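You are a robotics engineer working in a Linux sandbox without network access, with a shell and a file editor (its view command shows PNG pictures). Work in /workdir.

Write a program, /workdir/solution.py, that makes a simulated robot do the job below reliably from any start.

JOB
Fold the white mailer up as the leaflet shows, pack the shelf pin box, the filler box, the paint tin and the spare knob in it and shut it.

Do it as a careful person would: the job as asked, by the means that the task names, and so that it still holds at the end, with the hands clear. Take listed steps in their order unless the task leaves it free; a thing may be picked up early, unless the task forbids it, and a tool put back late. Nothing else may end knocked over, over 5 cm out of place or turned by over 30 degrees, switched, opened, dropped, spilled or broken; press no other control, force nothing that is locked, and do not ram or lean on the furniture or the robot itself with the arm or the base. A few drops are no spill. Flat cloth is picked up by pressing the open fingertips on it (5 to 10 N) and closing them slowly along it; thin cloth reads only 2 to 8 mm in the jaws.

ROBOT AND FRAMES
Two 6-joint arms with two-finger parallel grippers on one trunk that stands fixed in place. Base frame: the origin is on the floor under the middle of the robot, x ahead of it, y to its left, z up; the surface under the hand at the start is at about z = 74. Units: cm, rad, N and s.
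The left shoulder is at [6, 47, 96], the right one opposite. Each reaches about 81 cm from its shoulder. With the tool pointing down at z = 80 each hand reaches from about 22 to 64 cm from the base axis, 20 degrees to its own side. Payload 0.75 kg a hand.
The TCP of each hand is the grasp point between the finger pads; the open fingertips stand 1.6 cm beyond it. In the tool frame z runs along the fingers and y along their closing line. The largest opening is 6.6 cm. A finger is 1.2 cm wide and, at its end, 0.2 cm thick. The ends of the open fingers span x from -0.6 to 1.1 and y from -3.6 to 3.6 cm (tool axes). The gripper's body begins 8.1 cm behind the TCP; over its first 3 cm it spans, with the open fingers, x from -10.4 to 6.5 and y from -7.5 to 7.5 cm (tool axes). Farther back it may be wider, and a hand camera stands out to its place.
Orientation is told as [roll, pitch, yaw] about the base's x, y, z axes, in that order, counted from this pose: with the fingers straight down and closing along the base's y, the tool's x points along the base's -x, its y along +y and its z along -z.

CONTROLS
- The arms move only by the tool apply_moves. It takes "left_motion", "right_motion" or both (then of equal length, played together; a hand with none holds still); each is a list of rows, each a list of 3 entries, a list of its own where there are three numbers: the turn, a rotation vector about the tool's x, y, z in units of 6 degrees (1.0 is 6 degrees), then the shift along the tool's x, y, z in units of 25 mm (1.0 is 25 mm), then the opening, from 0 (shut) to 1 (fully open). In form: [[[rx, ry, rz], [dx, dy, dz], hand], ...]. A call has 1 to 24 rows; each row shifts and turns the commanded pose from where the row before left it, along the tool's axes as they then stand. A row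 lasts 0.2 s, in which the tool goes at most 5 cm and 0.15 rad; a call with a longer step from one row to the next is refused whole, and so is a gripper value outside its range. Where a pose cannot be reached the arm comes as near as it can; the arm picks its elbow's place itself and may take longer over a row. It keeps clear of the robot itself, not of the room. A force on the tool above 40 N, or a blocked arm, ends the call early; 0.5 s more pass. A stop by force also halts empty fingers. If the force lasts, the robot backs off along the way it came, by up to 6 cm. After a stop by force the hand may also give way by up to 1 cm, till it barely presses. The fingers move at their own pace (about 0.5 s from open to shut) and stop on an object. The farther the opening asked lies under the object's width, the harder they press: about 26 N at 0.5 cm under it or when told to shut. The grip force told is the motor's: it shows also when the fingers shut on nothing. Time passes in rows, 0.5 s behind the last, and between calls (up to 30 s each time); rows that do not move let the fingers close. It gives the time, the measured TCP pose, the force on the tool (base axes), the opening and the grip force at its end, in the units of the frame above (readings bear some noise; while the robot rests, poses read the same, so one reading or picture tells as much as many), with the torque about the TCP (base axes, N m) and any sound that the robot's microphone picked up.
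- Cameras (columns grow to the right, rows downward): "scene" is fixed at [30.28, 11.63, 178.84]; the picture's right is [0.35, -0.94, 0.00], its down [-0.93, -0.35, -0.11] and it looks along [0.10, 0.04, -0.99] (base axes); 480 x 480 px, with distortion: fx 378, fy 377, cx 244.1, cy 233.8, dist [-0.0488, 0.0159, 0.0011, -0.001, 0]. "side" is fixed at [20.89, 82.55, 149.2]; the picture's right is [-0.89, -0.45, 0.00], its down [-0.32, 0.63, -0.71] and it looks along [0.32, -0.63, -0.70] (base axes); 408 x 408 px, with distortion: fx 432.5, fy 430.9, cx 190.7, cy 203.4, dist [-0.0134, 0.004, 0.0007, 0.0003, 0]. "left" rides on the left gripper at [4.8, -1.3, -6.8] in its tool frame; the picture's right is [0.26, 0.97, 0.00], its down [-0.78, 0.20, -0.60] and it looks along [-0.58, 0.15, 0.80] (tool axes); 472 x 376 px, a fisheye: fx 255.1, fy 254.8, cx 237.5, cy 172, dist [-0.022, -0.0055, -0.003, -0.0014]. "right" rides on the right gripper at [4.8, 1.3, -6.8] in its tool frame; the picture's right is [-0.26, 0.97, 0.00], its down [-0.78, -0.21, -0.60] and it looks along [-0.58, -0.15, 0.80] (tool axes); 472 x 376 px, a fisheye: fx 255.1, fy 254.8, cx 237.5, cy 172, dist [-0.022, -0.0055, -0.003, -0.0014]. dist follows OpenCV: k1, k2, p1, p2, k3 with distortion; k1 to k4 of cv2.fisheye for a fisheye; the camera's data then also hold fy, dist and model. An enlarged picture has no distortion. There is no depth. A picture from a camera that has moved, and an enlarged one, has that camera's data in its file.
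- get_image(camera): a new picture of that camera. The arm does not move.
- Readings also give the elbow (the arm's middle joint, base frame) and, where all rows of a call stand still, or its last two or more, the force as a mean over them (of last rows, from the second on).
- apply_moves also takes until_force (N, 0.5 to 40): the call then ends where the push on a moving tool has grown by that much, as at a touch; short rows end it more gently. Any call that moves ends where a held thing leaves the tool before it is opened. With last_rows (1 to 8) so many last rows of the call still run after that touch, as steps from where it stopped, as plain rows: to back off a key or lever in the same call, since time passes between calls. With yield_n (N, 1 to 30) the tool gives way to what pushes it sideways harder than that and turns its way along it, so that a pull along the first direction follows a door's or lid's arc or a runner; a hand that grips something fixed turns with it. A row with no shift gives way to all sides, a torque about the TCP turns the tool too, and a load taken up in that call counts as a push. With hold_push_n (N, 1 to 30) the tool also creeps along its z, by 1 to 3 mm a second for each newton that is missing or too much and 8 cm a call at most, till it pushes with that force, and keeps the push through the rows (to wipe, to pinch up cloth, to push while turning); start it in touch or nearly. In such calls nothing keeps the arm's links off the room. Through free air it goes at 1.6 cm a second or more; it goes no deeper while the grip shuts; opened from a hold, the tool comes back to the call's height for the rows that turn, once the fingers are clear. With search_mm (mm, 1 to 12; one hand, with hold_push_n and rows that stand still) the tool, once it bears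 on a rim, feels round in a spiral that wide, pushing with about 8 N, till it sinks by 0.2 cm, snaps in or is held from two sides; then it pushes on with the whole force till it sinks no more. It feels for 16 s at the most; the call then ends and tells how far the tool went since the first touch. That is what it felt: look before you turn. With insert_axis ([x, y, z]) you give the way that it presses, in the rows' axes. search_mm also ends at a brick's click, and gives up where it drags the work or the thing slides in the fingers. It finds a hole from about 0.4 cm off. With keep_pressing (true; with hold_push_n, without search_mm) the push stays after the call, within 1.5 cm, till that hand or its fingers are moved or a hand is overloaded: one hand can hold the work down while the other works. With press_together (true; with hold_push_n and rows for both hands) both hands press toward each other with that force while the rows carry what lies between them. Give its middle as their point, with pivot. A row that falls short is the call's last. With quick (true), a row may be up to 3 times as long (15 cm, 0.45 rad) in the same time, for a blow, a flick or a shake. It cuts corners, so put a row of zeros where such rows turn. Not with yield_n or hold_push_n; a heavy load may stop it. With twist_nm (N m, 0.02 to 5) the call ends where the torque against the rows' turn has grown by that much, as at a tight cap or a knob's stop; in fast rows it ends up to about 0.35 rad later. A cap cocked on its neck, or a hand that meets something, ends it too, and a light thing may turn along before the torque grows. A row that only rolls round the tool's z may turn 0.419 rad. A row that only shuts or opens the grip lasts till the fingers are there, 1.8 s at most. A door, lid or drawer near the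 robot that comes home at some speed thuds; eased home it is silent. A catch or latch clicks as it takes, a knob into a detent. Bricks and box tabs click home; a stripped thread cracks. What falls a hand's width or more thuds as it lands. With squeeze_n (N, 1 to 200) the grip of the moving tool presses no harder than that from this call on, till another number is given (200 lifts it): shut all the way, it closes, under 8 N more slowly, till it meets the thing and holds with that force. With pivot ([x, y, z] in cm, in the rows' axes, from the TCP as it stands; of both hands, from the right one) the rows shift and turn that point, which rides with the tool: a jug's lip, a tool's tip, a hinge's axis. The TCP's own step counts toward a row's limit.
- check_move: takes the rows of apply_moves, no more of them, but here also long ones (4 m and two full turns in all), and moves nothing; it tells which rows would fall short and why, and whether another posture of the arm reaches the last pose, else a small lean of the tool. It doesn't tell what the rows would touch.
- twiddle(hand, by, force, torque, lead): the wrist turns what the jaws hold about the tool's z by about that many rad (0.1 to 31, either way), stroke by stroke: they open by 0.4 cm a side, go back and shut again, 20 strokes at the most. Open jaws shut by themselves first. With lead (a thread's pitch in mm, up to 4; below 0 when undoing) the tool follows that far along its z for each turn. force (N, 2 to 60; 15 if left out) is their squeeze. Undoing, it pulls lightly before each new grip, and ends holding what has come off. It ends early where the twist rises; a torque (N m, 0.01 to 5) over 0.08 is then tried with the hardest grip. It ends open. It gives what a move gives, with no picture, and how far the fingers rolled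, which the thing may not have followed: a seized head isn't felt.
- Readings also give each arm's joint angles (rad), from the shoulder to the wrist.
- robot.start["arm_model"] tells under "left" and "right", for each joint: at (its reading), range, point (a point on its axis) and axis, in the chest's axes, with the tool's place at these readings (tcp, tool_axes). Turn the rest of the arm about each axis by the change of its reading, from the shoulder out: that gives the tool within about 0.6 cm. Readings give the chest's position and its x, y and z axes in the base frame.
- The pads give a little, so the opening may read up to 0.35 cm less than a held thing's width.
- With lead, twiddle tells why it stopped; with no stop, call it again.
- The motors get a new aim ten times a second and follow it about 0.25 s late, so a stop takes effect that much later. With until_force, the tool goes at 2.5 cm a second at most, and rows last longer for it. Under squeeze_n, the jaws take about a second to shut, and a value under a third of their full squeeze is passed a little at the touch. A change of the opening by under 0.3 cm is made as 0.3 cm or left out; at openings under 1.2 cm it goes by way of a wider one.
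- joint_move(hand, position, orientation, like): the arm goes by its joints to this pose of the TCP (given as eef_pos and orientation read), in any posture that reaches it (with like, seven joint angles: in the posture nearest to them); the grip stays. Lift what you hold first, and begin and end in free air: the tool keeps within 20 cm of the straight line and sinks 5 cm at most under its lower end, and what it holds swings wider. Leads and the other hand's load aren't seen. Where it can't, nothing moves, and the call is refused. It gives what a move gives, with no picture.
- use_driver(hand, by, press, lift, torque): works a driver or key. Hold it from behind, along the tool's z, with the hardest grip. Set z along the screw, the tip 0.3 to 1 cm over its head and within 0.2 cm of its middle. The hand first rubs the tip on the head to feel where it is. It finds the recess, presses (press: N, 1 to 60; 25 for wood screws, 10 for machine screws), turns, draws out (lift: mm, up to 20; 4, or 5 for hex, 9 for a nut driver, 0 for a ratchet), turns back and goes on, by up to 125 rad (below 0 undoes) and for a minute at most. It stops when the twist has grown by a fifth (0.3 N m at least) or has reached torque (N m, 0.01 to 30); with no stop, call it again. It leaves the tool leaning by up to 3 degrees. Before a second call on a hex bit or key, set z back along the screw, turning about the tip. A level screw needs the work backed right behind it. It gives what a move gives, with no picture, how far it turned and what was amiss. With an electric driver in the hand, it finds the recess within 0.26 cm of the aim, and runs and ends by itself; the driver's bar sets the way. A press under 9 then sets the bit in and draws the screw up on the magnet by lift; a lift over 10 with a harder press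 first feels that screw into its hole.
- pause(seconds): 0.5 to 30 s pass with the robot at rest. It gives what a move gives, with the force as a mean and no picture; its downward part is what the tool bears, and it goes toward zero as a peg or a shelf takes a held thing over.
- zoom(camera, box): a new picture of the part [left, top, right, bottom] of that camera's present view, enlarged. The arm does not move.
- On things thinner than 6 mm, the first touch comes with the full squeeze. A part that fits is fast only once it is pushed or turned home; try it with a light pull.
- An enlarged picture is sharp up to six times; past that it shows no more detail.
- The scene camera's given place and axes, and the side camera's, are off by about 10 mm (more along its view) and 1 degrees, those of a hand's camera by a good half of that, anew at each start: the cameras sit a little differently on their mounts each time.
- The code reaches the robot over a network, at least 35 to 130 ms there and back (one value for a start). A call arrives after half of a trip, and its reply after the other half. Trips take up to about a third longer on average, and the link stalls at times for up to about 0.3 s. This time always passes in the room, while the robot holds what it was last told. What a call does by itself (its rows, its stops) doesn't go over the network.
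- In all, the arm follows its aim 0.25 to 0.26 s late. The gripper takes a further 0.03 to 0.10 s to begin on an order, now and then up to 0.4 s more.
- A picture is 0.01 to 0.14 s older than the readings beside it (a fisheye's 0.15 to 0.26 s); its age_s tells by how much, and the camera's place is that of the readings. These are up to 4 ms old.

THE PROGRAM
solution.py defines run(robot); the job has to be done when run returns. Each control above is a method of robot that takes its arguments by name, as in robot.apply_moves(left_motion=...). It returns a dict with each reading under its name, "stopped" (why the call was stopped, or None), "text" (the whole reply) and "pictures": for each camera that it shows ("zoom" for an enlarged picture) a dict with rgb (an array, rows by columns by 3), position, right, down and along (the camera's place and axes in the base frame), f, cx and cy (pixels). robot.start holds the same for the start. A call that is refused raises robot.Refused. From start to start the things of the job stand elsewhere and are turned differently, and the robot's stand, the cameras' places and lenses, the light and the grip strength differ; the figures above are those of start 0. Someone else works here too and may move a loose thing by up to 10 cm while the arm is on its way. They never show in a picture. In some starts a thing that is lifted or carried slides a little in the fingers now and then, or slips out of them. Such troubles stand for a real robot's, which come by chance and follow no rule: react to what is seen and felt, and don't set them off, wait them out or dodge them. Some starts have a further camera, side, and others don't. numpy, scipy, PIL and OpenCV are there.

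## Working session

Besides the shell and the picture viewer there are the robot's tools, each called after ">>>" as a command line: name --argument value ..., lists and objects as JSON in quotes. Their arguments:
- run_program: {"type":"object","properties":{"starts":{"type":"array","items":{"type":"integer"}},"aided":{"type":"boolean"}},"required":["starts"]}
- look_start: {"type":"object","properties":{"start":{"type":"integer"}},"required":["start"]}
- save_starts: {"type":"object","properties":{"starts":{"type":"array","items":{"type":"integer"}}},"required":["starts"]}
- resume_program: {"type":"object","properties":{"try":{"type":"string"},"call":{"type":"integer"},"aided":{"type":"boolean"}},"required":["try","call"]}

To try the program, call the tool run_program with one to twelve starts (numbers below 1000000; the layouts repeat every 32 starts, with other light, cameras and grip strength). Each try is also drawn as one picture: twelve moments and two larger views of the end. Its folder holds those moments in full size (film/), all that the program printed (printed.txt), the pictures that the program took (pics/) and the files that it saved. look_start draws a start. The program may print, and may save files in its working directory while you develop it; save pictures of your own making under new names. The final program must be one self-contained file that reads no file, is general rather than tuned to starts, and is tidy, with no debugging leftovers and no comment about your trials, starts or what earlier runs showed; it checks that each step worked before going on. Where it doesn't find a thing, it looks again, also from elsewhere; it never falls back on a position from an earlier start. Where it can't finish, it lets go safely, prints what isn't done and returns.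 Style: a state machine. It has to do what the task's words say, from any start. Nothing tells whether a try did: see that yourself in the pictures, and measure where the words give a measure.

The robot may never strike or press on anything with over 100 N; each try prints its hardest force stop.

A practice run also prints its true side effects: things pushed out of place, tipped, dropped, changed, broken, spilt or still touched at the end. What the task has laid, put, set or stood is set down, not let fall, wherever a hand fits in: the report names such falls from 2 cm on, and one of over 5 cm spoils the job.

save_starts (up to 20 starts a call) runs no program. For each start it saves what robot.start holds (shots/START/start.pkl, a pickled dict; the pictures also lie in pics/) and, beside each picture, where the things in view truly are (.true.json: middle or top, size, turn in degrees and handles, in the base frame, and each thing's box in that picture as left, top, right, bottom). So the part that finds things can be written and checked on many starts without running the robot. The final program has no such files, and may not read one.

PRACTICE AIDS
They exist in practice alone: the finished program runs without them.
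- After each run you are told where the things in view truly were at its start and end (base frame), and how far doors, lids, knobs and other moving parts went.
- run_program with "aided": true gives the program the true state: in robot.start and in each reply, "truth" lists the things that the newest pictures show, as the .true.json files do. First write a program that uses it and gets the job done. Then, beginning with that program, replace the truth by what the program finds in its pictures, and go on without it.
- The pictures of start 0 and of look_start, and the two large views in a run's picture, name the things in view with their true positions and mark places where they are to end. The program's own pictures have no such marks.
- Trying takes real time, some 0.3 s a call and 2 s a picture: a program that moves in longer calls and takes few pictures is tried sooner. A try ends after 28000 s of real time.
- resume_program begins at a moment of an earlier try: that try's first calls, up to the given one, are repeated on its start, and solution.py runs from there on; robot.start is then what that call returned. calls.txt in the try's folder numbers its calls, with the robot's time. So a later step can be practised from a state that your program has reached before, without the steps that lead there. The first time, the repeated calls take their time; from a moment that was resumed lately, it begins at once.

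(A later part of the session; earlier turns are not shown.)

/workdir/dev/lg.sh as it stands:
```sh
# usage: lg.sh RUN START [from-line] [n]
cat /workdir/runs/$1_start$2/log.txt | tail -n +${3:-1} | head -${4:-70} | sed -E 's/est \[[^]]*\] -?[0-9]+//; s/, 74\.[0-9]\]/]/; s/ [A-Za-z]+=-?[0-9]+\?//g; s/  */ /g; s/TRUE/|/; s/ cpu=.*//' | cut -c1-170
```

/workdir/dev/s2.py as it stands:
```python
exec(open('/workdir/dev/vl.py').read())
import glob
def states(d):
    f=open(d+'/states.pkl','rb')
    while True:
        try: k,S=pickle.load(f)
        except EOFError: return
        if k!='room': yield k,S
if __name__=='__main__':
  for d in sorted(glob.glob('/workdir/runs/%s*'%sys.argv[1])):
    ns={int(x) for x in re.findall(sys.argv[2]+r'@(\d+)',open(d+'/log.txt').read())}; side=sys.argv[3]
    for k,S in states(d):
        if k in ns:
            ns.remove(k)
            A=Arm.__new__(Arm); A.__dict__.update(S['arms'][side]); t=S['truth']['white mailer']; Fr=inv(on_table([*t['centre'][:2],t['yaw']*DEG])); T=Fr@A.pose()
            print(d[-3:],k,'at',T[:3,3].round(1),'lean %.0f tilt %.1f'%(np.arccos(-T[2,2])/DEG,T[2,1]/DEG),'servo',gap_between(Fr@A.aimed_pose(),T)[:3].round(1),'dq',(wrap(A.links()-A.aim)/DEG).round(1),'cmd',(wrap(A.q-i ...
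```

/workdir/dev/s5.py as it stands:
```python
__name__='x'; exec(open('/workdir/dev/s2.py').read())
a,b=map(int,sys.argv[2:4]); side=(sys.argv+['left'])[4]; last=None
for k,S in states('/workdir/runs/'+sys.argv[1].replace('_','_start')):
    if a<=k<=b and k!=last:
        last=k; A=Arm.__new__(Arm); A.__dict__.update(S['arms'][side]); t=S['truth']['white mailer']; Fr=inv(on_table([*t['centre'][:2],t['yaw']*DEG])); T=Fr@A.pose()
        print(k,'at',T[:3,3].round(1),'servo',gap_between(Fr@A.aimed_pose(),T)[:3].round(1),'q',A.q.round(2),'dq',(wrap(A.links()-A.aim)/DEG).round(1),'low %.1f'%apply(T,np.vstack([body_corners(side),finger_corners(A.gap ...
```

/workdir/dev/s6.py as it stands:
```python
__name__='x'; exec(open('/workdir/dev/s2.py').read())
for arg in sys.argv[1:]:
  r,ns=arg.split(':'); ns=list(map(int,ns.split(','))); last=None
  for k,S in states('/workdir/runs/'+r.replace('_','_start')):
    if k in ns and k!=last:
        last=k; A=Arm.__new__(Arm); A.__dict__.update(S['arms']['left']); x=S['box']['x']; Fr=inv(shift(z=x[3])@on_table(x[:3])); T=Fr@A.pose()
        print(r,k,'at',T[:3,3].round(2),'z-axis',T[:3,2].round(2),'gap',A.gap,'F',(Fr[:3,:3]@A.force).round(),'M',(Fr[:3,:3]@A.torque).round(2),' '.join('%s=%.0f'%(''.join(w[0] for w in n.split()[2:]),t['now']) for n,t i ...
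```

```bash
cd /workdir && for s in 2 7 13 16; do echo == $s; grep -B2 "FAIL" runs/064_start$s/log.txt | grep -E "FAIL|stroke" | sed -E 's/ [A-Za-z]+=-?[0-9]+\?//g' | cut -c1-150; done;  sh dev/lg.sh 064 16 $(($(grep -n "out of reach" runs/064_start16/log.txt | head -1 | cut -d: -f1)-5)) 14; sh dev/lg.sh 064 2 $(($(grep -n "out of reach" runs/064_start2/log.txt | head -1 | cut -d: -f1)-3)) 6; grep -n "NONE" runs/064_start{6,7}/log.txt | cut -c1-170; cat src/30_vision.py | sed -n 60,308p
```

```text
== 2
 stroke front ear R {} w1 m0.56
  look335l FAIL 0.49/44 est [38.1 25. ] 78 wR=3~4 TRUE [39.0, 24.7, 74.1] 78
 stroke front {} w1 m0.49
  look770l FAIL 0.30/19 est [35.9 14.4] 70 L=-5~2 TRUE [35.5, 14.3, 74.1] 65 wR=94
 stroke front {} w1 m0.45
  look780l FAIL 0.45/29 est [35.1 14.3] 65  TRUE [35.5, 14.3, 74.1] 65 wL=97
== 7
  look537l FAIL 0.30/29 est [35.1 12.8] 70  TRUE [35.2, 12.6, 74.1] 65 
  look796l FAIL 0.28/45 est [47.2  9. ] -45 L=89~8 T=88~8 TRUE [48.9, 10.2, 74.1] -45 L=53 T=53 wL=95 wR=89
  look824l FAIL 0.25/40 est [49.1 10.3] -45 L=89~8 T=88~8 TRUE [50.6, 11.9, 74.1] -46 L=53 T=52 wL=95 wR=89
  look852l FAIL 0.35/53 est [50.7 12.1] -45 L=89~8 T=88~8 TRUE [52.2, 13.7, 74.1] -47 L=54 T=52 wL=95 wR=89
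== 13
 stroke front {} w1 m0.33
  look459l FAIL 0.48/30 est [39.3 15.4] -87  TRUE [39.4, 15.3, 74.1] -89 
 stroke front {} w1 m0.46
  look647l FAIL 0.37/16 est [36.1 15.8] 71  TRUE [35.8, 15.6, 74.1] 69 wL=95
== 16
 stroke front {} w1 m0.29
  look736l FAIL 0.40/43 est [50.3  8.4] -110  TRUE [49.1, 9.0, 74.1] -108 
 stroke front {} w1 m0.31
 look746l 0.58/67 | [49.1, 9.0] -108 
 look753l 0.65/70 | [43.5, 8.1] -99 
 stroke wing L {'wL': 33} w1 m0.34
 look759r 0.68/122 | [43.5, 8.1] -99 
Trouble while folding the lid's wings: a pose is out of reach
 at follow < trace < level < hold < reach < reach_ < pinch Trouble
 trouble@768 gap 4.59 Fz 3 | [43.5, 8.1] -100 
STATE fold_wings t=1472 n=768
 look779l 0.77/220 | [43.4, 7.9] -100 
 stroke wing L {'wL': 33} w1 m0.33
 look784r 0.67/119 | [43.4, 7.9] -100 
 held@790 gap 4.20 Fz 25 | [43.4, 7.9] -100 
 look792l 0.73/82 | [43.4, 7.9] -100 
 look453l 0.68/135 oL=53~2 tL=80~10 iL=94~18 | [45.7, 9.2] -101 feL=93 beL=90 oL=49 tL=50
 look456l 0.61/140 oL=52~2 tL=26~10 iL=22~12 | [45.7, 9.2] -101 feL=93 beL=90 oL=49 tL=50
 look459r 0.65/142 tL=26~10 iL=23~12 | [45.7, 9.2] -101 tL=50
Trouble while closing the sides: a pose is out of reach
 at follow < trace < level < hold < roll < close_sides < step Trouble
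 trouble@469 gap 6.52 Fz -1 | [45.7, 9.3] -101
runs/064_start6/log.txt:166:  items444l  | paint tin NONE
runs/064_start6/log.txt:170:  items454l  | paint tin NONE
runs/064_start6/log.txt:174:  items464l  | paint tin NONE
runs/064_start7/log.txt:164:  items442l  | spare knob NONE
    """For profiles along lines, the best peak of the change near the middle: its offset and its strength."""
    peak = (change[:, 1:-1] >= change[:, :-2]) & (change[:, 1:-1] > change[:, 2:])
    score = np.where(peak, np.minimum(strength[:, 1:-1], .35) * np.exp(-.5 * (s[1:-1] / reach) ** 2), 0)
    i, row = score.argmax(1) + 1, np.arange(len(change))
    a, b, c = change[row, i - 1], change[row, i], change[row, i + 1]
    return s[i] + .25 * np.clip((a - c) / (a - 2 * b + c - 1e-6), -1, 1), np.where(score.max(1) > 0, strength[row, i], 0)


def profiles(image, pixels, normals, reach):
    """Offsets along the normals, and the picture's values a pixel before and a pixel beyond each."""
    s = np.arange(-reach - 1.5, reach + 1.6, .5)
    values = sample(image, pixels[:, None] + s[:, None] * normals[:, None])
    return s[2:-2], values[:, :-4], values[:, 4:]


def robust_step(J, misfit, weight, scale, z):
    """A step of robust least squares for values z with a unit prior; gives the new z and its covariance."""
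    step = np.zeros(len(z))
    for _ in range(3):
        w = weight / (1 + ((misfit - J @ step) / scale) ** 2) ** 2 / scale ** 2
        H = (J.T * w) @ J + np.eye(len(z))
        step = np.linalg.solve(H, (J.T * w) @ misfit - z)
    return z + step, np.linalg.inv(H)


def find_mount(picture, side, gap):
    """A hand camera's pose in its hand's frame, from the outline of the open fingers."""
    s = 1 if side == 'left' else -1
    nominal = camera_pose(dict(position=np.array([4.8, -1.3 * s, -6.8]) - TIP, right=[.26 * s, .97, 0],
                               down=[-.78, .205 * s, -.6], along=[-.58, .15 * s, .8]))
    lines = [((-.34, 0, 0), (.34, 0, 0), (0, -1, 0)), ((-.557, .019, -.2), (-2.593, .576, -6), (-1, -1, 0)),
             ((.571, .382, -.4), (1.243, 1.714, -3.6), (1, 0, .3))]
    points, along, outward = (np.vstack(part) for part in zip(*[
        (np.linspace(a, b, 12) * [1, y, 1] + [0, y * gap / 2, 0], np.tile(np.subtract(b, a) * [1, y, 1], (12, 1)),
         np.tile(np.multiply(n, [1, y, 1]), (12, 1))) for y in (1, -1) for a, b, n in lines]))
    image = picture['rgb'].max(2).astype(np.float32)
    spread = np.r_[[.6] * 3, [.6 * DEG] * 3]

    def see(z, where=points):
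        return project(picture, nudged(nominal, z * spread), where)

    z = np.zeros(6)
    normals = -across(see(z), see(z, points + .01 * along), see(z, points + .01 * outward))
    grid = np.stack(np.meshgrid(*[np.arange(-1.8, 1.81, .2)] * 3), -1).reshape(-1, 3)
    pixels = project(picture, nominal, points - grid[:, None])
    level = np.log(cv2.GaussianBlur(image, (0, 0), 1.5) + 15)
    contrast = np.minimum(sample(level, pixels - 4 * normals) - sample(level, pixels + 4 * normals), .8)
    z[:3] = grid[contrast.sum(1).argmax()] / spread[:3]
    for reach in (8, 8, 5, 5, 3, 3):
        pixels = see(z)
        offsets, before, beyond = profiles(image, pixels, normals, reach)
        offset, strength = strongest(before - beyond, (before - beyond) / (before + 12), offsets, reach)
        J = np.stack([((see(z + e) - pixels) * normals).sum(1) / .01 for e in .01 * np.eye(6)], 1)
        z, _ = robust_step(J, offset, strength > .2, max(.6, reach / 2 - 1), z)
    return nudged(nominal, z * spread)


SIGHT = unit([0, -.25, 1])    # the way in which a hand camera sees best past its fingers


def clear_of_fingers(picture, mount):
    """1 where a hand camera sees past its open fingers."""
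    clear = np.zeros(picture['rgb'].shape[:2], np.float32)
    cv2.circle(clear, (int(picture['cx']), int(picture['cy'])), int(picture['f']), 1, -1)
    clear[:5] = clear[-5:] = clear[:, :5] = clear[:, -5:] = 0
    for finger in np.split(finger_corners(OPEN), 2):
        finger = np.vstack([finger, finger[2:] - 1.5 * EZ, finger[2] * [1, .55, 1]])
        cv2.fillConvexPoly(clear, cv2.convexHull(project(picture, mount, finger).astype(np.int32)), 0)
    return cv2.erode(clear, disc(15))


# ---------------------------------------------------------------- the mailer in a picture

def edge_points(lines):
    parts = [along_lines(lines(panel), EDGE_STEP) for panel in PANELS.values()]
    return (np.vstack([p[0] for p in parts]), np.vstack([p[1] for p in parts]),
            np.repeat(np.arange(len(parts)), [len(p[0]) for p in parts]))


def crease_line(panel):
    corners = panel.outline - panel.crease[:2]
    reach = (corners @ panel.axis[:2])[corners @ panel.out[:2] < .3]
    return [panel.crease[:2] + np.outer([reach.min(), reach.max()], panel.axis[:2])] if panel.parent else []


EDGE_STEP = .35
CUT, CUT_NORMAL, CUT_OWNER = edge_points(lambda panel: panel.cuts)
CREASE, _, CREASE_OWNER = edge_points(crease_line)
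CREASE_PARENT = np.array([INDEX[PANELS[NAMES[i]].parent] for i in CREASE_OWNER])


def ray_hits(moves, eye, points):
    """Where along the rays from the eye (0) through the points (1) each panel is met; inf where it is not."""
    hits = np.full((len(NAMES), len(points)), np.inf)
    for i, panel in enumerate(PANELS.values()):
        R, p = moves[i, :3, :3], moves[i, :3, 3]
        start, ray = (eye - p) @ R, (points - eye) @ R
        for z in (0, 2 * HALF):
            t = (z - start[2]) / (ray[:, 2] + 1e-12)
            met = within(panel.outline, start[:2] + t[:, None] * ray[:, :2]) & (t > 0)
            hits[i] = np.where(met, np.minimum(hits[i], t), hits[i])
    return hits


def edges_in_sight(moves, eye):
    """The mailer's edges as an eye sees them.

    Gives points, their lines' directions, the way across from the card's face, the panels that carry them,
    whether the dark core of a cut lies beside them, and how surely they show.
    """
    points, up = moved(moves, CUT, CUT_OWNER), moves[CUT_OWNER, :3, 2]
    out = np.einsum('nij,nj->ni', moves[CUT_OWNER, :3, :3], CUT_NORMAL)
    facing, core = dot(unit(eye - points), up), dot(unit(eye - points), out) > .2
    near, steep, core = up * HALF * np.sign(facing), abs(facing[:, 0]) > .12, core[:, 0]
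    parts = [(points + near, np.cross(up, out), np.where(core[:, None], -near, out), CUT_OWNER, CUT_OWNER, core, steep | core, ~steep),
             (points - near, np.cross(up, out), near, CUT_OWNER, CUT_OWNER, core, core, core)]
    points, first, second = moved(moves, CREASE, CREASE_OWNER), moves[CREASE_PARENT, :3, 2], moves[CREASE_OWNER, :3, 2]
    along, sight, inward = unit(np.cross(first, second)), unit(eye - points), unit(first + second)
    out = unit(np.cross(along, sight))
    out *= -np.sign(dot(out, inward))
    rim, valley = dot(sight, first) * dot(sight, second) < 0, dot(sight, first) > 0
    points += HALF * np.where(rim, out, np.where(valley, inward / np.maximum(dot(inward, first), .5), -inward))
    bent, never = dot(first, second)[:, 0] < .85, np.zeros(len(points), bool)
    parts.append((points, along, out, CREASE_PARENT, CREASE_OWNER, never, bent, never))
    points, along, out, owner, joined, core, shown, backed = map(np.concatenate, zip(*parts))
    inside = np.r_[np.zeros(2 * len(CUT), bool), ~rim[:, 0]]
    points, along, out, owner, joined, core, backed, inside = (a[shown] for a in (points, along, out, owner, joined, core, backed, inside))
    hits = ray_hits(moves, eye, points)
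    hits[owner, np.arange(len(points))] = hits[joined, np.arange(len(points))] = np.inf
    over = np.isfinite(hits.min(0)) | inside
    sure = np.where(over, np.where(core, .7, .25), np.where(backed, .25, 1))
    return [a[hits.min(0) > .995] for a in (points, along, out, owner, core, sure)]


class Sight:
    """How the mailer's cuts and creases appear in a picture.

    Its values z, each with a unit prior, are the mailer's slide and turn on the table,
    the camera's shift and its turn about a pivot, and the creases' angles.
    """

    def __init__(self, picture, clear, camera, pivot, angles, spread):
        self.picture, self.clear, self.camera, self.pivot, self.angles, self.spread = picture, clear, camera, pivot, angles, spread

    def state(self, z):
        """The move that corrects the camera's pose in the mailer's frame, and the angles."""
        x = z * self.spread
        move = pose(spin(2, x[2]), [x[0], x[1], 0]) @ pose(p=x[3:6]) @ about(self.pivot, x[6:9])
        return move, {name: self.angles[name] + d / DEG for name, d in zip(NAMES[1:], x[9:])}

    def view(self, z, flow=True):
        """The edge points in the picture: pixels, normals, weights, dark cores, and how the pixels move with z."""
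        move, angles = self.state(z)
        camera, moves = move @ self.camera, placed(angles)
        edges = edges_in_sight(moves, camera[:3, 3])
        pixels = project(self.picture, camera, edges[0])
        seen = (sample(self.clear, pixels) > .99) & (unit(edges[0] - camera[:3, 3]) @ camera[:3, 2] > .15)
        pixels, points, along, out, owner, core, sure = (a[seen] for a in (pixels, *edges))
        slope = np.stack([project(self.picture, camera, points + .01 * e) - pixels for e in np.eye(3)], -1) / .01
        along, out = np.einsum('nij,knj->kni', slope, np.array([along, out]))
        weight = np.clip(np.linalg.norm(along, axis=1) * EDGE_STEP / 4, 0, 1) * sure
        J, self.owner = None, owner
        if flow:
            pivot = apply(move, [self.pivot])[0]
            flow = [0 * points - EX, 0 * points - EY, np.cross(points, EZ)]
            flow += [0 * points - move[:3, i] for i in range(3)] + [np.cross(points - pivot, move[:3, i]) for i in range(3)]
            flow += [np.cross(moves[i, :3, :3] @ panel.axis, points - apply(moves[i], [panel.crease])) * CARRIED[i, owner, None]
                     for i, panel in enumerate(PANELS.values()) if i]
            J = np.einsum('nij,knj->nik', slope, np.array(flow)) * self.spread
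        return pixels, across(pixels, pixels + along, pixels + out), weight, core, J

    def promise(self):
        """How much doubt a picture from here would leave in each value."""
        _, normals, weight, _, J = self.view(0 * self.spread)
        J = np.einsum('ni,nik->nk', normals, J)
        return np.sqrt(np.diag(np.linalg.inv((J.T * weight ** 2 / 4) @ J + np.eye(len(self.spread))))) * self.spread


class EdgeFit(Sight):
    """Fits the mailer's cuts and creases to a picture."""

    def __init__(self, picture, *prior):
        super().__init__(picture, clear_of_robot(picture['rgb']), *prior)
        rgb = cv2.GaussianBlur(picture['rgb'].astype(np.float32), (0, 0), .6) + 6
        soft = np.log(cv2.GaussianBlur(rgb, (0, 0), 1))
        warmth, pixels = soft[..., 0] - soft[..., 2], project(picture, self.camera, card(self.angles))
        pale = np.percentile(np.r_[sample(warmth, pixels)[sample(self.clear, pixels) > .99], warmth.mean()], 30)
        pale = np.clip(1.6 - 4 * abs(warmth - pale), .4, 1).astype(np.float32)
        self.image = np.dstack([rgb[..., ::2], pale, self.clear])
        coarse = cv2.GaussianBlur(self.image, (0, 0), 2.2)
        self.coarse = np.dstack([np.log(coarse[..., 1]), 1.5 * np.log(coarse[..., 0] / coarse[..., 1]), coarse[..., 2], self.clear])

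    def steps(self, pixels, normals, core, reach):
        """How far along each normal the pale card ends, and how clearly (0 to 1)."""
        offsets, before, beyond = profiles(self.image, pixels, normals, reach)
        fall = (before - beyond)[..., :2]
        change = np.where(core[:, None], fall[..., 1], np.linalg.norm(fall, axis=-1) / 1.2)
        pale = np.maximum(before[..., 2], np.c_[before[:, :2, 2], before[:, :-2, 2]])
        strength = change / np.maximum(before[..., 1], beyond[..., 1]) * pale * (before[..., 3] * beyond[..., 3] > .99)
        offset, strength = strongest(change, strength, offsets, reach)
        return offset, np.clip((strength - .05) / .12, 0, 1)

    def guesses(self, z0):
        """The best of many random values around z0, judged by the contrast across the edges."""
        pixels, normals, weight, _, J = self.view(z0)
        if len(pixels) < 20:
            return []
        every = slice(None, None, len(pixels) // 250 + 1)
        pixels, normals, weight, J = pixels[every], normals[every], weight[every] * every.step, J[every]
        rng = np.random.default_rng(0)
        Z = rng.normal(size=(3000, len(z0))) * 1.2 - z0
        for k in range(4):
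            at = pixels + np.moveaxis(J @ Z.T, -1, 0)
            inner, outer = sample(self.coarse, at - 4 * normals), sample(self.coarse, at + 4 * normals)
            contrast = np.clip(np.linalg.norm((inner - outer)[..., :2], axis=-1), 0, .5) * inner[..., 2] * inner[..., 3] * outer[..., 3]
            best = Z[np.argsort(.15 * ((Z + z0) ** 2).sum(1) - contrast @ weight)[:25]]
            Z = np.vstack([best, np.repeat(best, 40, 0) + rng.normal(size=(1000, len(z0))) * .4 / (k + 1)])
        return [z0 + best[i] for i in (0, 10, 24)]

    def refine(self, z, reaches=(12, 8, 5, 5, 3, 3, 2, 2)):
        for reach in reaches:
            pixels, normals, weight, core, J = self.view(z)
            if len(pixels) < 20:
                return None
            offset, clarity = self.steps(pixels, normals, core, reach)
            z, covariance = robust_step(np.einsum('ni,nik->nk', normals, J), offset, weight * clarity / 4, max(.7, reach / 2.5), z)
        good = weight * clarity * np.exp(-offset ** 2)
        return dict(z=z, covariance=covariance * np.outer(self.spread, self.spread), pixels=pixels, good=good, weight=weight, owner=self.owner,
                    share=good.sum() / weight.sum(), score=good.sum() - .3 * weight.sum() - .5 * z @ z)

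    def rough_score(self, z):
        pixels, normals, weight, core, _ = self.view(z, False)
        if len(pixels) < 20:
            return -np.inf
        offset, clarity = self.steps(pixels, normals, core, 4)
        return weight @ (clarity * np.exp(-offset ** 2 / 9) - .3) - .5 * z @ z

    def solve(self):
        """The best fit; each crease that is in much doubt is then tried at all its likely angles."""
        start = np.zeros(len(self.spread))
        fits = [fit for fit in map(self.refine, [start] + self.guesses(start)) if fit]
        best = max(fits, key=lambda fit: fit['score'], default=None)
        for i in np.flatnonzero(self.spread[9:] > 5 * DEG) + 9 if best else ():
            trials = np.tile(best['z'], (int(min(6 * self.spread[i] / (3 * DEG), 45)), 1))
            trials[:, i] = np.linspace(-3, 3, len(trials))
            z = max(trials, key=self.rough_score)
            if abs(z[i] - best['z'][i]) * self.spread[i] > 3 * DEG:
                best = max([best, self.refine(z, (5, 5, 3, 2, 2)) or best], key=lambda fit: fit['score'])
        return best
```

```bash
cd /workdir && sed -n 112,220p src/10_kin.py; export OMP_NUM_THREADS=1; python dev/s5.py 064_16 759 790 right;  python dev/s5.py 064_2 459 469 right
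```

```text
# ---------------------------------------------------------------- the arms' kinematics

SHOULDER = {'left': np.array([6., 47., 96.]), 'right': np.array([6., -47., 96.])}
UPPER, CRANK, FORE = np.hypot(5.955, 30), np.arctan2(5.955, 30), 30.
TIP = np.array([.3, 0, 1.6])
HAND = TIP + 19.98 * EZ
DOWN = np.diag([-1., 1., -1.])
JOINT_LOW = np.array([-2.9, -1.7, .55, -2.9, -1.72, -2.9])
JOINT_HIGH = np.array([2.9, 1.17, 2.95, 2.9, 2.1, 2.9])
STRAIGHT = .2    # a wrist bent by less cannot follow a path
OPEN = 6.59
FLANK = np.array([1.14, 0, -3.2])    # where the fingers' sides lie on an edge


def elbow_and_wrist(side, q):
    heading = np.stack([np.cos(q[..., 0]), np.sin(q[..., 0]), 0 * q[..., 0]], -1)
    a, b = q[..., 1:2] + CRANK, q[..., 1:2] + q[..., 2:3]
    elbow = SHOULDER[side] + UPPER * (np.sin(a) * heading + np.cos(a) * EZ)
    return elbow, elbow + FORE * (np.sin(b) * heading + np.cos(b) * EZ)


def forward(side, q):
    R = (spin(2, q[..., 0]) @ spin(1, q[..., 1] + q[..., 2]) @ spin(2, q[..., 3])
         @ spin(1, q[..., 4]) @ spin(2, q[..., 5]))
    return pose(R, elbow_and_wrist(side, q)[1] + R @ HAND)


def inverse(side, T, wrist=1):
    """The joint angles for a pose, with the wrist bent down (1) or up (-1); the arm is stretched toward one too far."""
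    d = T[..., :3, 3] - T[..., :3, :3] @ HAND - SHOULDER[side]
    waist = np.arctan2(d[..., 1], d[..., 0])
    bend = np.arccos(np.clip(((d ** 2).sum(-1) - UPPER ** 2 - FORE ** 2) / (2 * UPPER * FORE), -1, 1))
    lean = (np.arctan2(np.hypot(d[..., 0], d[..., 1]), d[..., 2])
            - np.arctan2(FORE * np.sin(bend), UPPER + FORE * np.cos(bend)))
    M = np.swapaxes(spin(2, waist) @ spin(1, lean + bend), -1, -2) @ T[..., :3, :3]
    return np.stack([waist, lean - CRANK, bend + CRANK, np.arctan2(wrist * M[..., 1, 2], wrist * M[..., 0, 2]),
                     wrist * np.arccos(np.clip(M[..., 2, 2], -1, 1)),
                     np.arctan2(wrist * M[..., 2, 1], -wrist * M[..., 2, 0])], -1)


def joint_room(q):
    """How far the joints are from the ends of their useful ranges."""
    return np.minimum(np.minimum(q - JOINT_LOW, JOINT_HIGH - q).min(-1), abs(q[..., 4]) - STRAIGHT)


def tip_jacobian(side, q):
    return (forward(side, q + 1e-5 * np.eye(6))[:, :3, 3] - forward(side, q)[:3, 3]).T / 1e-5


# ---------------------------------------------------------------- the hand's shape

def hand_boxes(side):
    """Rail, depth camera, its bracket, hand camera and wrist, as low and high corners."""
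    y = (-2.6, 0) if side == 'left' else (0, 2.6)
    return np.array([[(-2.8, -7.5, -12.1), (1.7, 7.5, -9.7)], [(-10.7, -2.2, -14.6), (-5.8, 2.2, -10.9)],
                     [(-6, -2, -16), (0, 2, -12)], [(3.2, y[0], -11.1), (6.2, y[1], -8.4)],
                     [(-3.5, -3.5, -23), (3, 3.5, -12)]])


def outside(x, y, z):
    """The signed distance from a box, given how far a point lies beyond its faces in three directions."""
    return (np.sqrt(np.maximum(x, 0) ** 2 + np.maximum(y, 0) ** 2 + np.maximum(z, 0) ** 2)
            + np.minimum(np.maximum(np.maximum(x, y), z), 0))


def columns(points):
    return np.ascontiguousarray(np.moveaxis(points, -1, 0), np.float32)


def body_distance(side, points):
    """From points in the hand's frame to the hand without its fingers."""
    points = columns(points)
    return np.min([outside(*(np.maximum(low - v, v - high) for v, low, high in zip(points, *box)))
                   for box in hand_boxes(side).tolist()], 0)


def finger_distance(points, gap):
    x, y, z = columns(points)
    y, depth = abs(y) - float(gap) / 2, np.clip(-z, 0, 6.5)
    return outside(np.maximum(x - .2 * depth, -x - .35 * depth) - .5, np.maximum(.096 * depth - y, y - .2 - .42 * depth),
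                   np.maximum(z, -z - 10))


@functools.lru_cache()
def body_corners(side):
    return np.array([[box[i, 0], box[j, 1], box[k, 2]] for box in hand_boxes(side)
                     for i in (0, 1) for j in (0, 1) for k in (0, 1)])


def finger_corners(gap):
    return np.array([[x, s * (gap / 2 + y), z] for s in (1, -1)
                     for x, y, z in ((-.5, 0, 0), (.5, 0, 0), (-2.2, 2.9, -6.5), (1.5, 2.9, -6.5))])


def arm_outline(side, q, gap):
    """Points on an arm and its hand, for the other arm to keep clear of."""
    elbow, wrist = elbow_and_wrist(side, q)
    corners = np.vstack([body_corners(side), finger_corners(gap)])
    spine = np.vstack([np.linspace(SHOULDER[side], elbow, 8), np.linspace(elbow, wrist, 10)])
    return np.vstack([apply(forward(side, q), corners), *(spine + 4 * e for e in np.vstack([np.eye(3), -np.eye(3)]))])


def segment_distance(a, b, points):
    length = np.linalg.norm(b - a, axis=-1, keepdims=True)
    way = (b - a) / length
    along = way @ points.T - dot(a, way)
    square = (points ** 2).sum(1) - 2 * a @ points.T + dot(a, a)
    return np.sqrt(abs(square - along ** 2 + (along - np.clip(along, 0, length)) ** 2))
759 at [14.3 -0.9  9.9] servo [ 0.2 -0.2 -0.1] q [ 0.7   0.49  1.83  1.24  0.5  -1.75] dq [-0.1 -0.2  0.4 -0.   0.3  0. ] low 9.5 [-5. -5.  3.]
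768 at [ 5.4 -0.2  5.8] servo [-0.1  0.1  0.4] q [ 0.93  0.72  1.73  2.87  0.31 -3.04] dq [-0.  -0.4 -0.4 -0.7 -1.  -0.1] low 4.8 [ 6.  6. 14.]
779 at [48.7  2.9 31. ] servo [-0.2  0.7  0.4] q [ 0.2  -0.29  1.89 -0.01  1.29  0.01] dq [-0.4  0.5 -1.1  0.4 -0.8  0. ] low 30.8 [6. 1. 2.]
784 at [14.1 -1.1  9.9] servo [ 0.1 -0.5 -0.2] q [ 0.71  0.48  1.84  1.22  0.5  -1.73] dq [ 0.4 -0.2  0.4 -0.7  0.1  0.5] low 9.5 [-6. -6.  1.]
790 at [ 5.  -1.7  6.2] servo [-0.1 -0.2  0.1] q [ 0.77  0.82  1.69  2.17  0.76 -2.59] dq [ 0.1 -0.1 -0.3 -1.1 -0.1 -0.1] low 3.2 [-7. -6. 25.]
459 at [14.1 -1.2  9.8] servo [ 0.2 -0.2 -0.1] q [ 0.71  0.54  1.73  1.11  0.48 -1.58] dq [-0.1 -0.1  0.1 -0.5  0.5  0.3] low 9.4 [-6. -5.  4.]
469 at [ 5.5 -0.9  5.6] servo [0.  0.3 0.3] q [ 0.93  0.77  1.64  2.93  0.23 -3.05] dq [-0.1 -0.3 -0.4  1.1 -1.1 -1.5] low 4.6 [ 7.  7. 14.]
```

```bash
cd /workdir && export OMP_NUM_THREADS=1; for s in 2 4 12 13 15; do n=$(grep "pressed@" runs/064_start$s/log.txt | sed -E 's/.*@([0-9]+).*/\1/'); m=$(grep "shut 90/90@" runs/064_start$s/log.txt | sed -E 's/.*@([0-9]+).*/\1/'); python dev/s6.py 064_$s:$m,$n | cut -c1-130; done; python dev/s6.py 064_9:837,839 064_16:924,926 064_6:758| cut -c1-130; cat dev/ed.py; sh dev/lg.sh 064 7 237 45 | cut -c1-120 | grep -v "^Trouble\| at "
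```

```text
064_2 832 at [-0.13 -4.47  6.43] z-axis [-0.35  0.   -0.94] gap 6.59 F [-1. -0.  4.] M [ 0.13 -0.12 -0.13] rfe=90 riw=85 fw=89 bw=
064_2 834 at [-0.09 -4.52  6.26] z-axis [-0.35 -0.   -0.94] gap 6.59 F [-0. -0. 20.] M [0.65 0.17 0.  ] rfe=90 riw=85 fw=89 bw=91 
064_4 779 at [-0.14 -4.51  6.54] z-axis [-0.34  0.   -0.94] gap 6.6 F [1. 0. 7.] M [ 0.22 -0.22 -0.09] lfe=90 fw=89 low=90 lwt=93 
064_4 781 at [-0.11 -4.53  6.5 ] z-axis [-0.34 -0.   -0.94] gap 6.57 F [ 2. -1. 26.] M [ 0.84  0.05 -0.13] lfe=90 fw=89 low=90 lwt
064_12 813 at [ 0.16 -4.49  6.36] z-axis [ 0.35 -0.   -0.94] gap 6.59 F [2. 1. 5.] M [0.11 0.04 0.03] bw=91 rbe=90 l=90 lbe=90 row
064_12 815 at [ 0.07 -4.49  6.18] z-axis [ 0.35 -0.   -0.94] gap 6.59 F [ 5.  1. 20.] M [ 0.55 -0.09 -0.01] bw=91 rbe=90 l=91 lbe=
064_13 700 at [-0.09 -3.99  6.33] z-axis [-0.34  0.   -0.94] gap 6.59 F [4. 4. 5.] M [0.19 0.03 0.17] fw=89 lfe=90 rfe=90 low=90 r
064_13 702 at [-0.08 -4.    6.29] z-axis [-0.34  0.01 -0.94] gap 6.57 F [-6.  2. 21.] M [ 0.69 -0.15  0.04] fw=89 lfe=90 rfe=90 lo
064_15 647 at [-0.09 -4.53  6.36] z-axis [-0.34 -0.   -0.94] gap 6.6 F [-2.  1.  6.] M [ 0.2  -0.11 -0.1 ] riw=85 rwt=95 rfe=90 ro
064_15 649 at [ 0.05 -4.58  5.9 ] z-axis [-0.34 -0.   -0.94] gap 6.58 F [-3. -1. 17.] M [0.6 0.2 0. ] riw=85 rwt=95 rfe=90 row=90 
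064_9 837 at [ 0.76 -4.4   8.1 ] z-axis [ 0.38  0.   -0.93] gap 6.6 F [-8. -1. 30.] M [1.01 0.37 0.33] fw=89 rfe=90 lfe=90 row=90 
064_9 839 at [ 0.76 -4.39  8.14] z-axis [ 0.38  0.   -0.92] gap 6.6 F [-3.  0.  4.] M [0.17 0.16 0.02] fw=89 rfe=90 lfe=90 row=90 
064_16 924 at [-0.58 -4.52  7.74] z-axis [-0.37  0.   -0.93] gap 6.58 F [11. -1. 26.] M [ 0.76 -0.32 -0.38] rfe=90 row=90 fw=89 rw
064_16 926 at [-0.58 -4.46  7.75] z-axis [-0.37  0.   -0.93] gap 6.58 F [ 4. -0.  2.] M [ 0.22  0.1  -0.03] rfe=90 row=90 fw=89 rw
064_6 758 at [-0.2  -4.23  7.78] z-axis [-0.02  0.   -1.  ] gap 6.61 F [5. 0. 2.] M [ 0.08  0.09 -0.03] rfe=90 fw=89 row=90 rwt=93
def sub(f,a,b,c=1):
    f='/workdir/'+f; s=open(f).read(); assert a in s,(f,a); open(f,'w').write(s.replace(a,b,c))
def cut(f,a,b,new):
    f='/workdir/'+f; s=open(f).read(); i=s.index(a); j=s.index(b,i) if b else len(s); open(f,'w').write(s[:i]+new+s[j:])
K,M,V,A,R,P,H,F,HK='src/10_kin.py src/20_model.py src/30_vision.py src/40_arm.py src/45_room.py src/50_plan.py src/60_hands.py src/70_fold.py dev/hook.py'.split()
PK='src/75_pack.py'; LD='src/78_lid.py'; J='src/80_job.py'
STATE shut_lid t=1180 n=679
 stroke {'L': 48, 'T': 58} w1 m0.39
 look684l 0.81/66 | [47.9, 12.2] -49 T=59 wL=95 wR=88
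 shut 0/62@687 gap 6.40 Fz -0 | [47.9, 12.2] -49 L=3 T=64 wL=95 wR=88
 shut 18/114@690 gap 4.04 Fz 4 | [47.9, 12.2] -49 L=19 T=108 wL=95 wR=88
 TEXT 691 stopped in row 12 (left hand): the held thing left the tool; the commanded pose is now the measured one
 shut 56/124@694 gap 3.58 Fz 1 | [47.9, 12.4] -49 L=62 T=116 wL=95 wR=88
 shut 75/124@697 gap 3.52 Fz 4 | [48.9, 12.6] -47 L=74 T=102 wL=95 wR=88
 shut 75/100@700 gap 5.14 Fz -6 | [48.9, 12.7] -48 L=78 T=99 wL=95 wR=89
 shut 90/90@703 gap 6.55 Fz 30 | [49.1, 12.3] -48 L=80 T=98 wL=95 wR=89
 trouble@705 gap 6.58 Fz 2 | [49.1, 12.3] -48 L=79 T=98 wL=95 wR=89
STATE shut_lid t=1212 n=705
 look711l 0.67/111 T=88~30 | [49.1, 12.4] -48 L=79 T=98 wL=95 wR=89
 look714l 0.70/125 T=92~1 | [49.1, 12.4] -48 L=79 T=98 wL=95
 stroke {'L': 48, 'T': 58} w1 m0.38
 look717l 0.73/86 T=92~1 | [49.1, 12.4] -48 L=79 T=98 wL=95 wR=89
 shut 77/93@719 gap 5.10 Fz -4 | [49.2, 12.5] -48 L=79 T=99 wL=95 wR=89
 shut 48/103@721 gap 4.80 Fz -3 | [49.2, 12.6] -48 L=76 T=100 wL=95 wR=89
 shut 56/124@723 gap 3.70 Fz 3 | [49.2, 12.6] -48 L=76 T=100 wL=95 wR=89
 shut 75/124@726 gap 3.34 Fz 27 | [49.9, 11.7] -48 L=80 T=98 wL=95 wR=89
 shut 75/100@729 gap 5.07 Fz 11 | [49.2, 11.5, 75.8] -47 tilt 17 L=79 T=99 wL=95 wR=89
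 trouble@732 gap 6.55 Fz 1 | [48.6, 10.9] -47 tilt 8 L=79 T=99 wL=95 wR=89
STATE shut_lid t=1256 n=732
 look738l 0.67/137 T=95~12 | [47.6, 10.3] -44 L=79 T=99 wL=95
 look741l 0.68/156 T=87~1 | [47.6, 10.3] -44 L=79 T=99 wL=95
 stroke {'L': 48, 'T': 58} w1 m0.35
 look744l 0.81/80 T=87~1 | [47.6, 10.3] -44 L=79 T=99 wL=95 wR=89
 shut 77/88@747 gap 5.37 Fz -4 | [47.6, 10.3] -44 L=79 T=99 wL=95 wR=89
 shut 48/103@749 gap 4.77 Fz 0 | [47.6, 10.3] -44 L=79 T=99 wL=95 wR=89
 shut 56/124@751 gap 3.57 Fz 2 | [47.6, 10.3] -44 L=79 T=99 wL=95 wR=89
 shut 75/124@754 gap 3.25 Fz 29 | [48.1, 9.7] -44 L=79 T=98 wL=95 wR=89
 shut 75/100@757 gap 5.08 Fz 12 | [47.8, 9.6, 75.6] -44 tilt 16 L=79 T=98 wL=95 wR=89
 trouble@760 gap 6.55 Fz 3 | [47.5, 9.0] -43 tilt 9 L=79 T=98 wL=95 wR=89
STATE shut_lid t=1298 n=760
 look769l 0.70/123 T=87~18 | [47.0, 8.7] -45 L=79 T=99 wL=95
 look772l 0.73/120 T=92~2 | [47.0, 8.7] -45 L=79 T=99 wL=95
```

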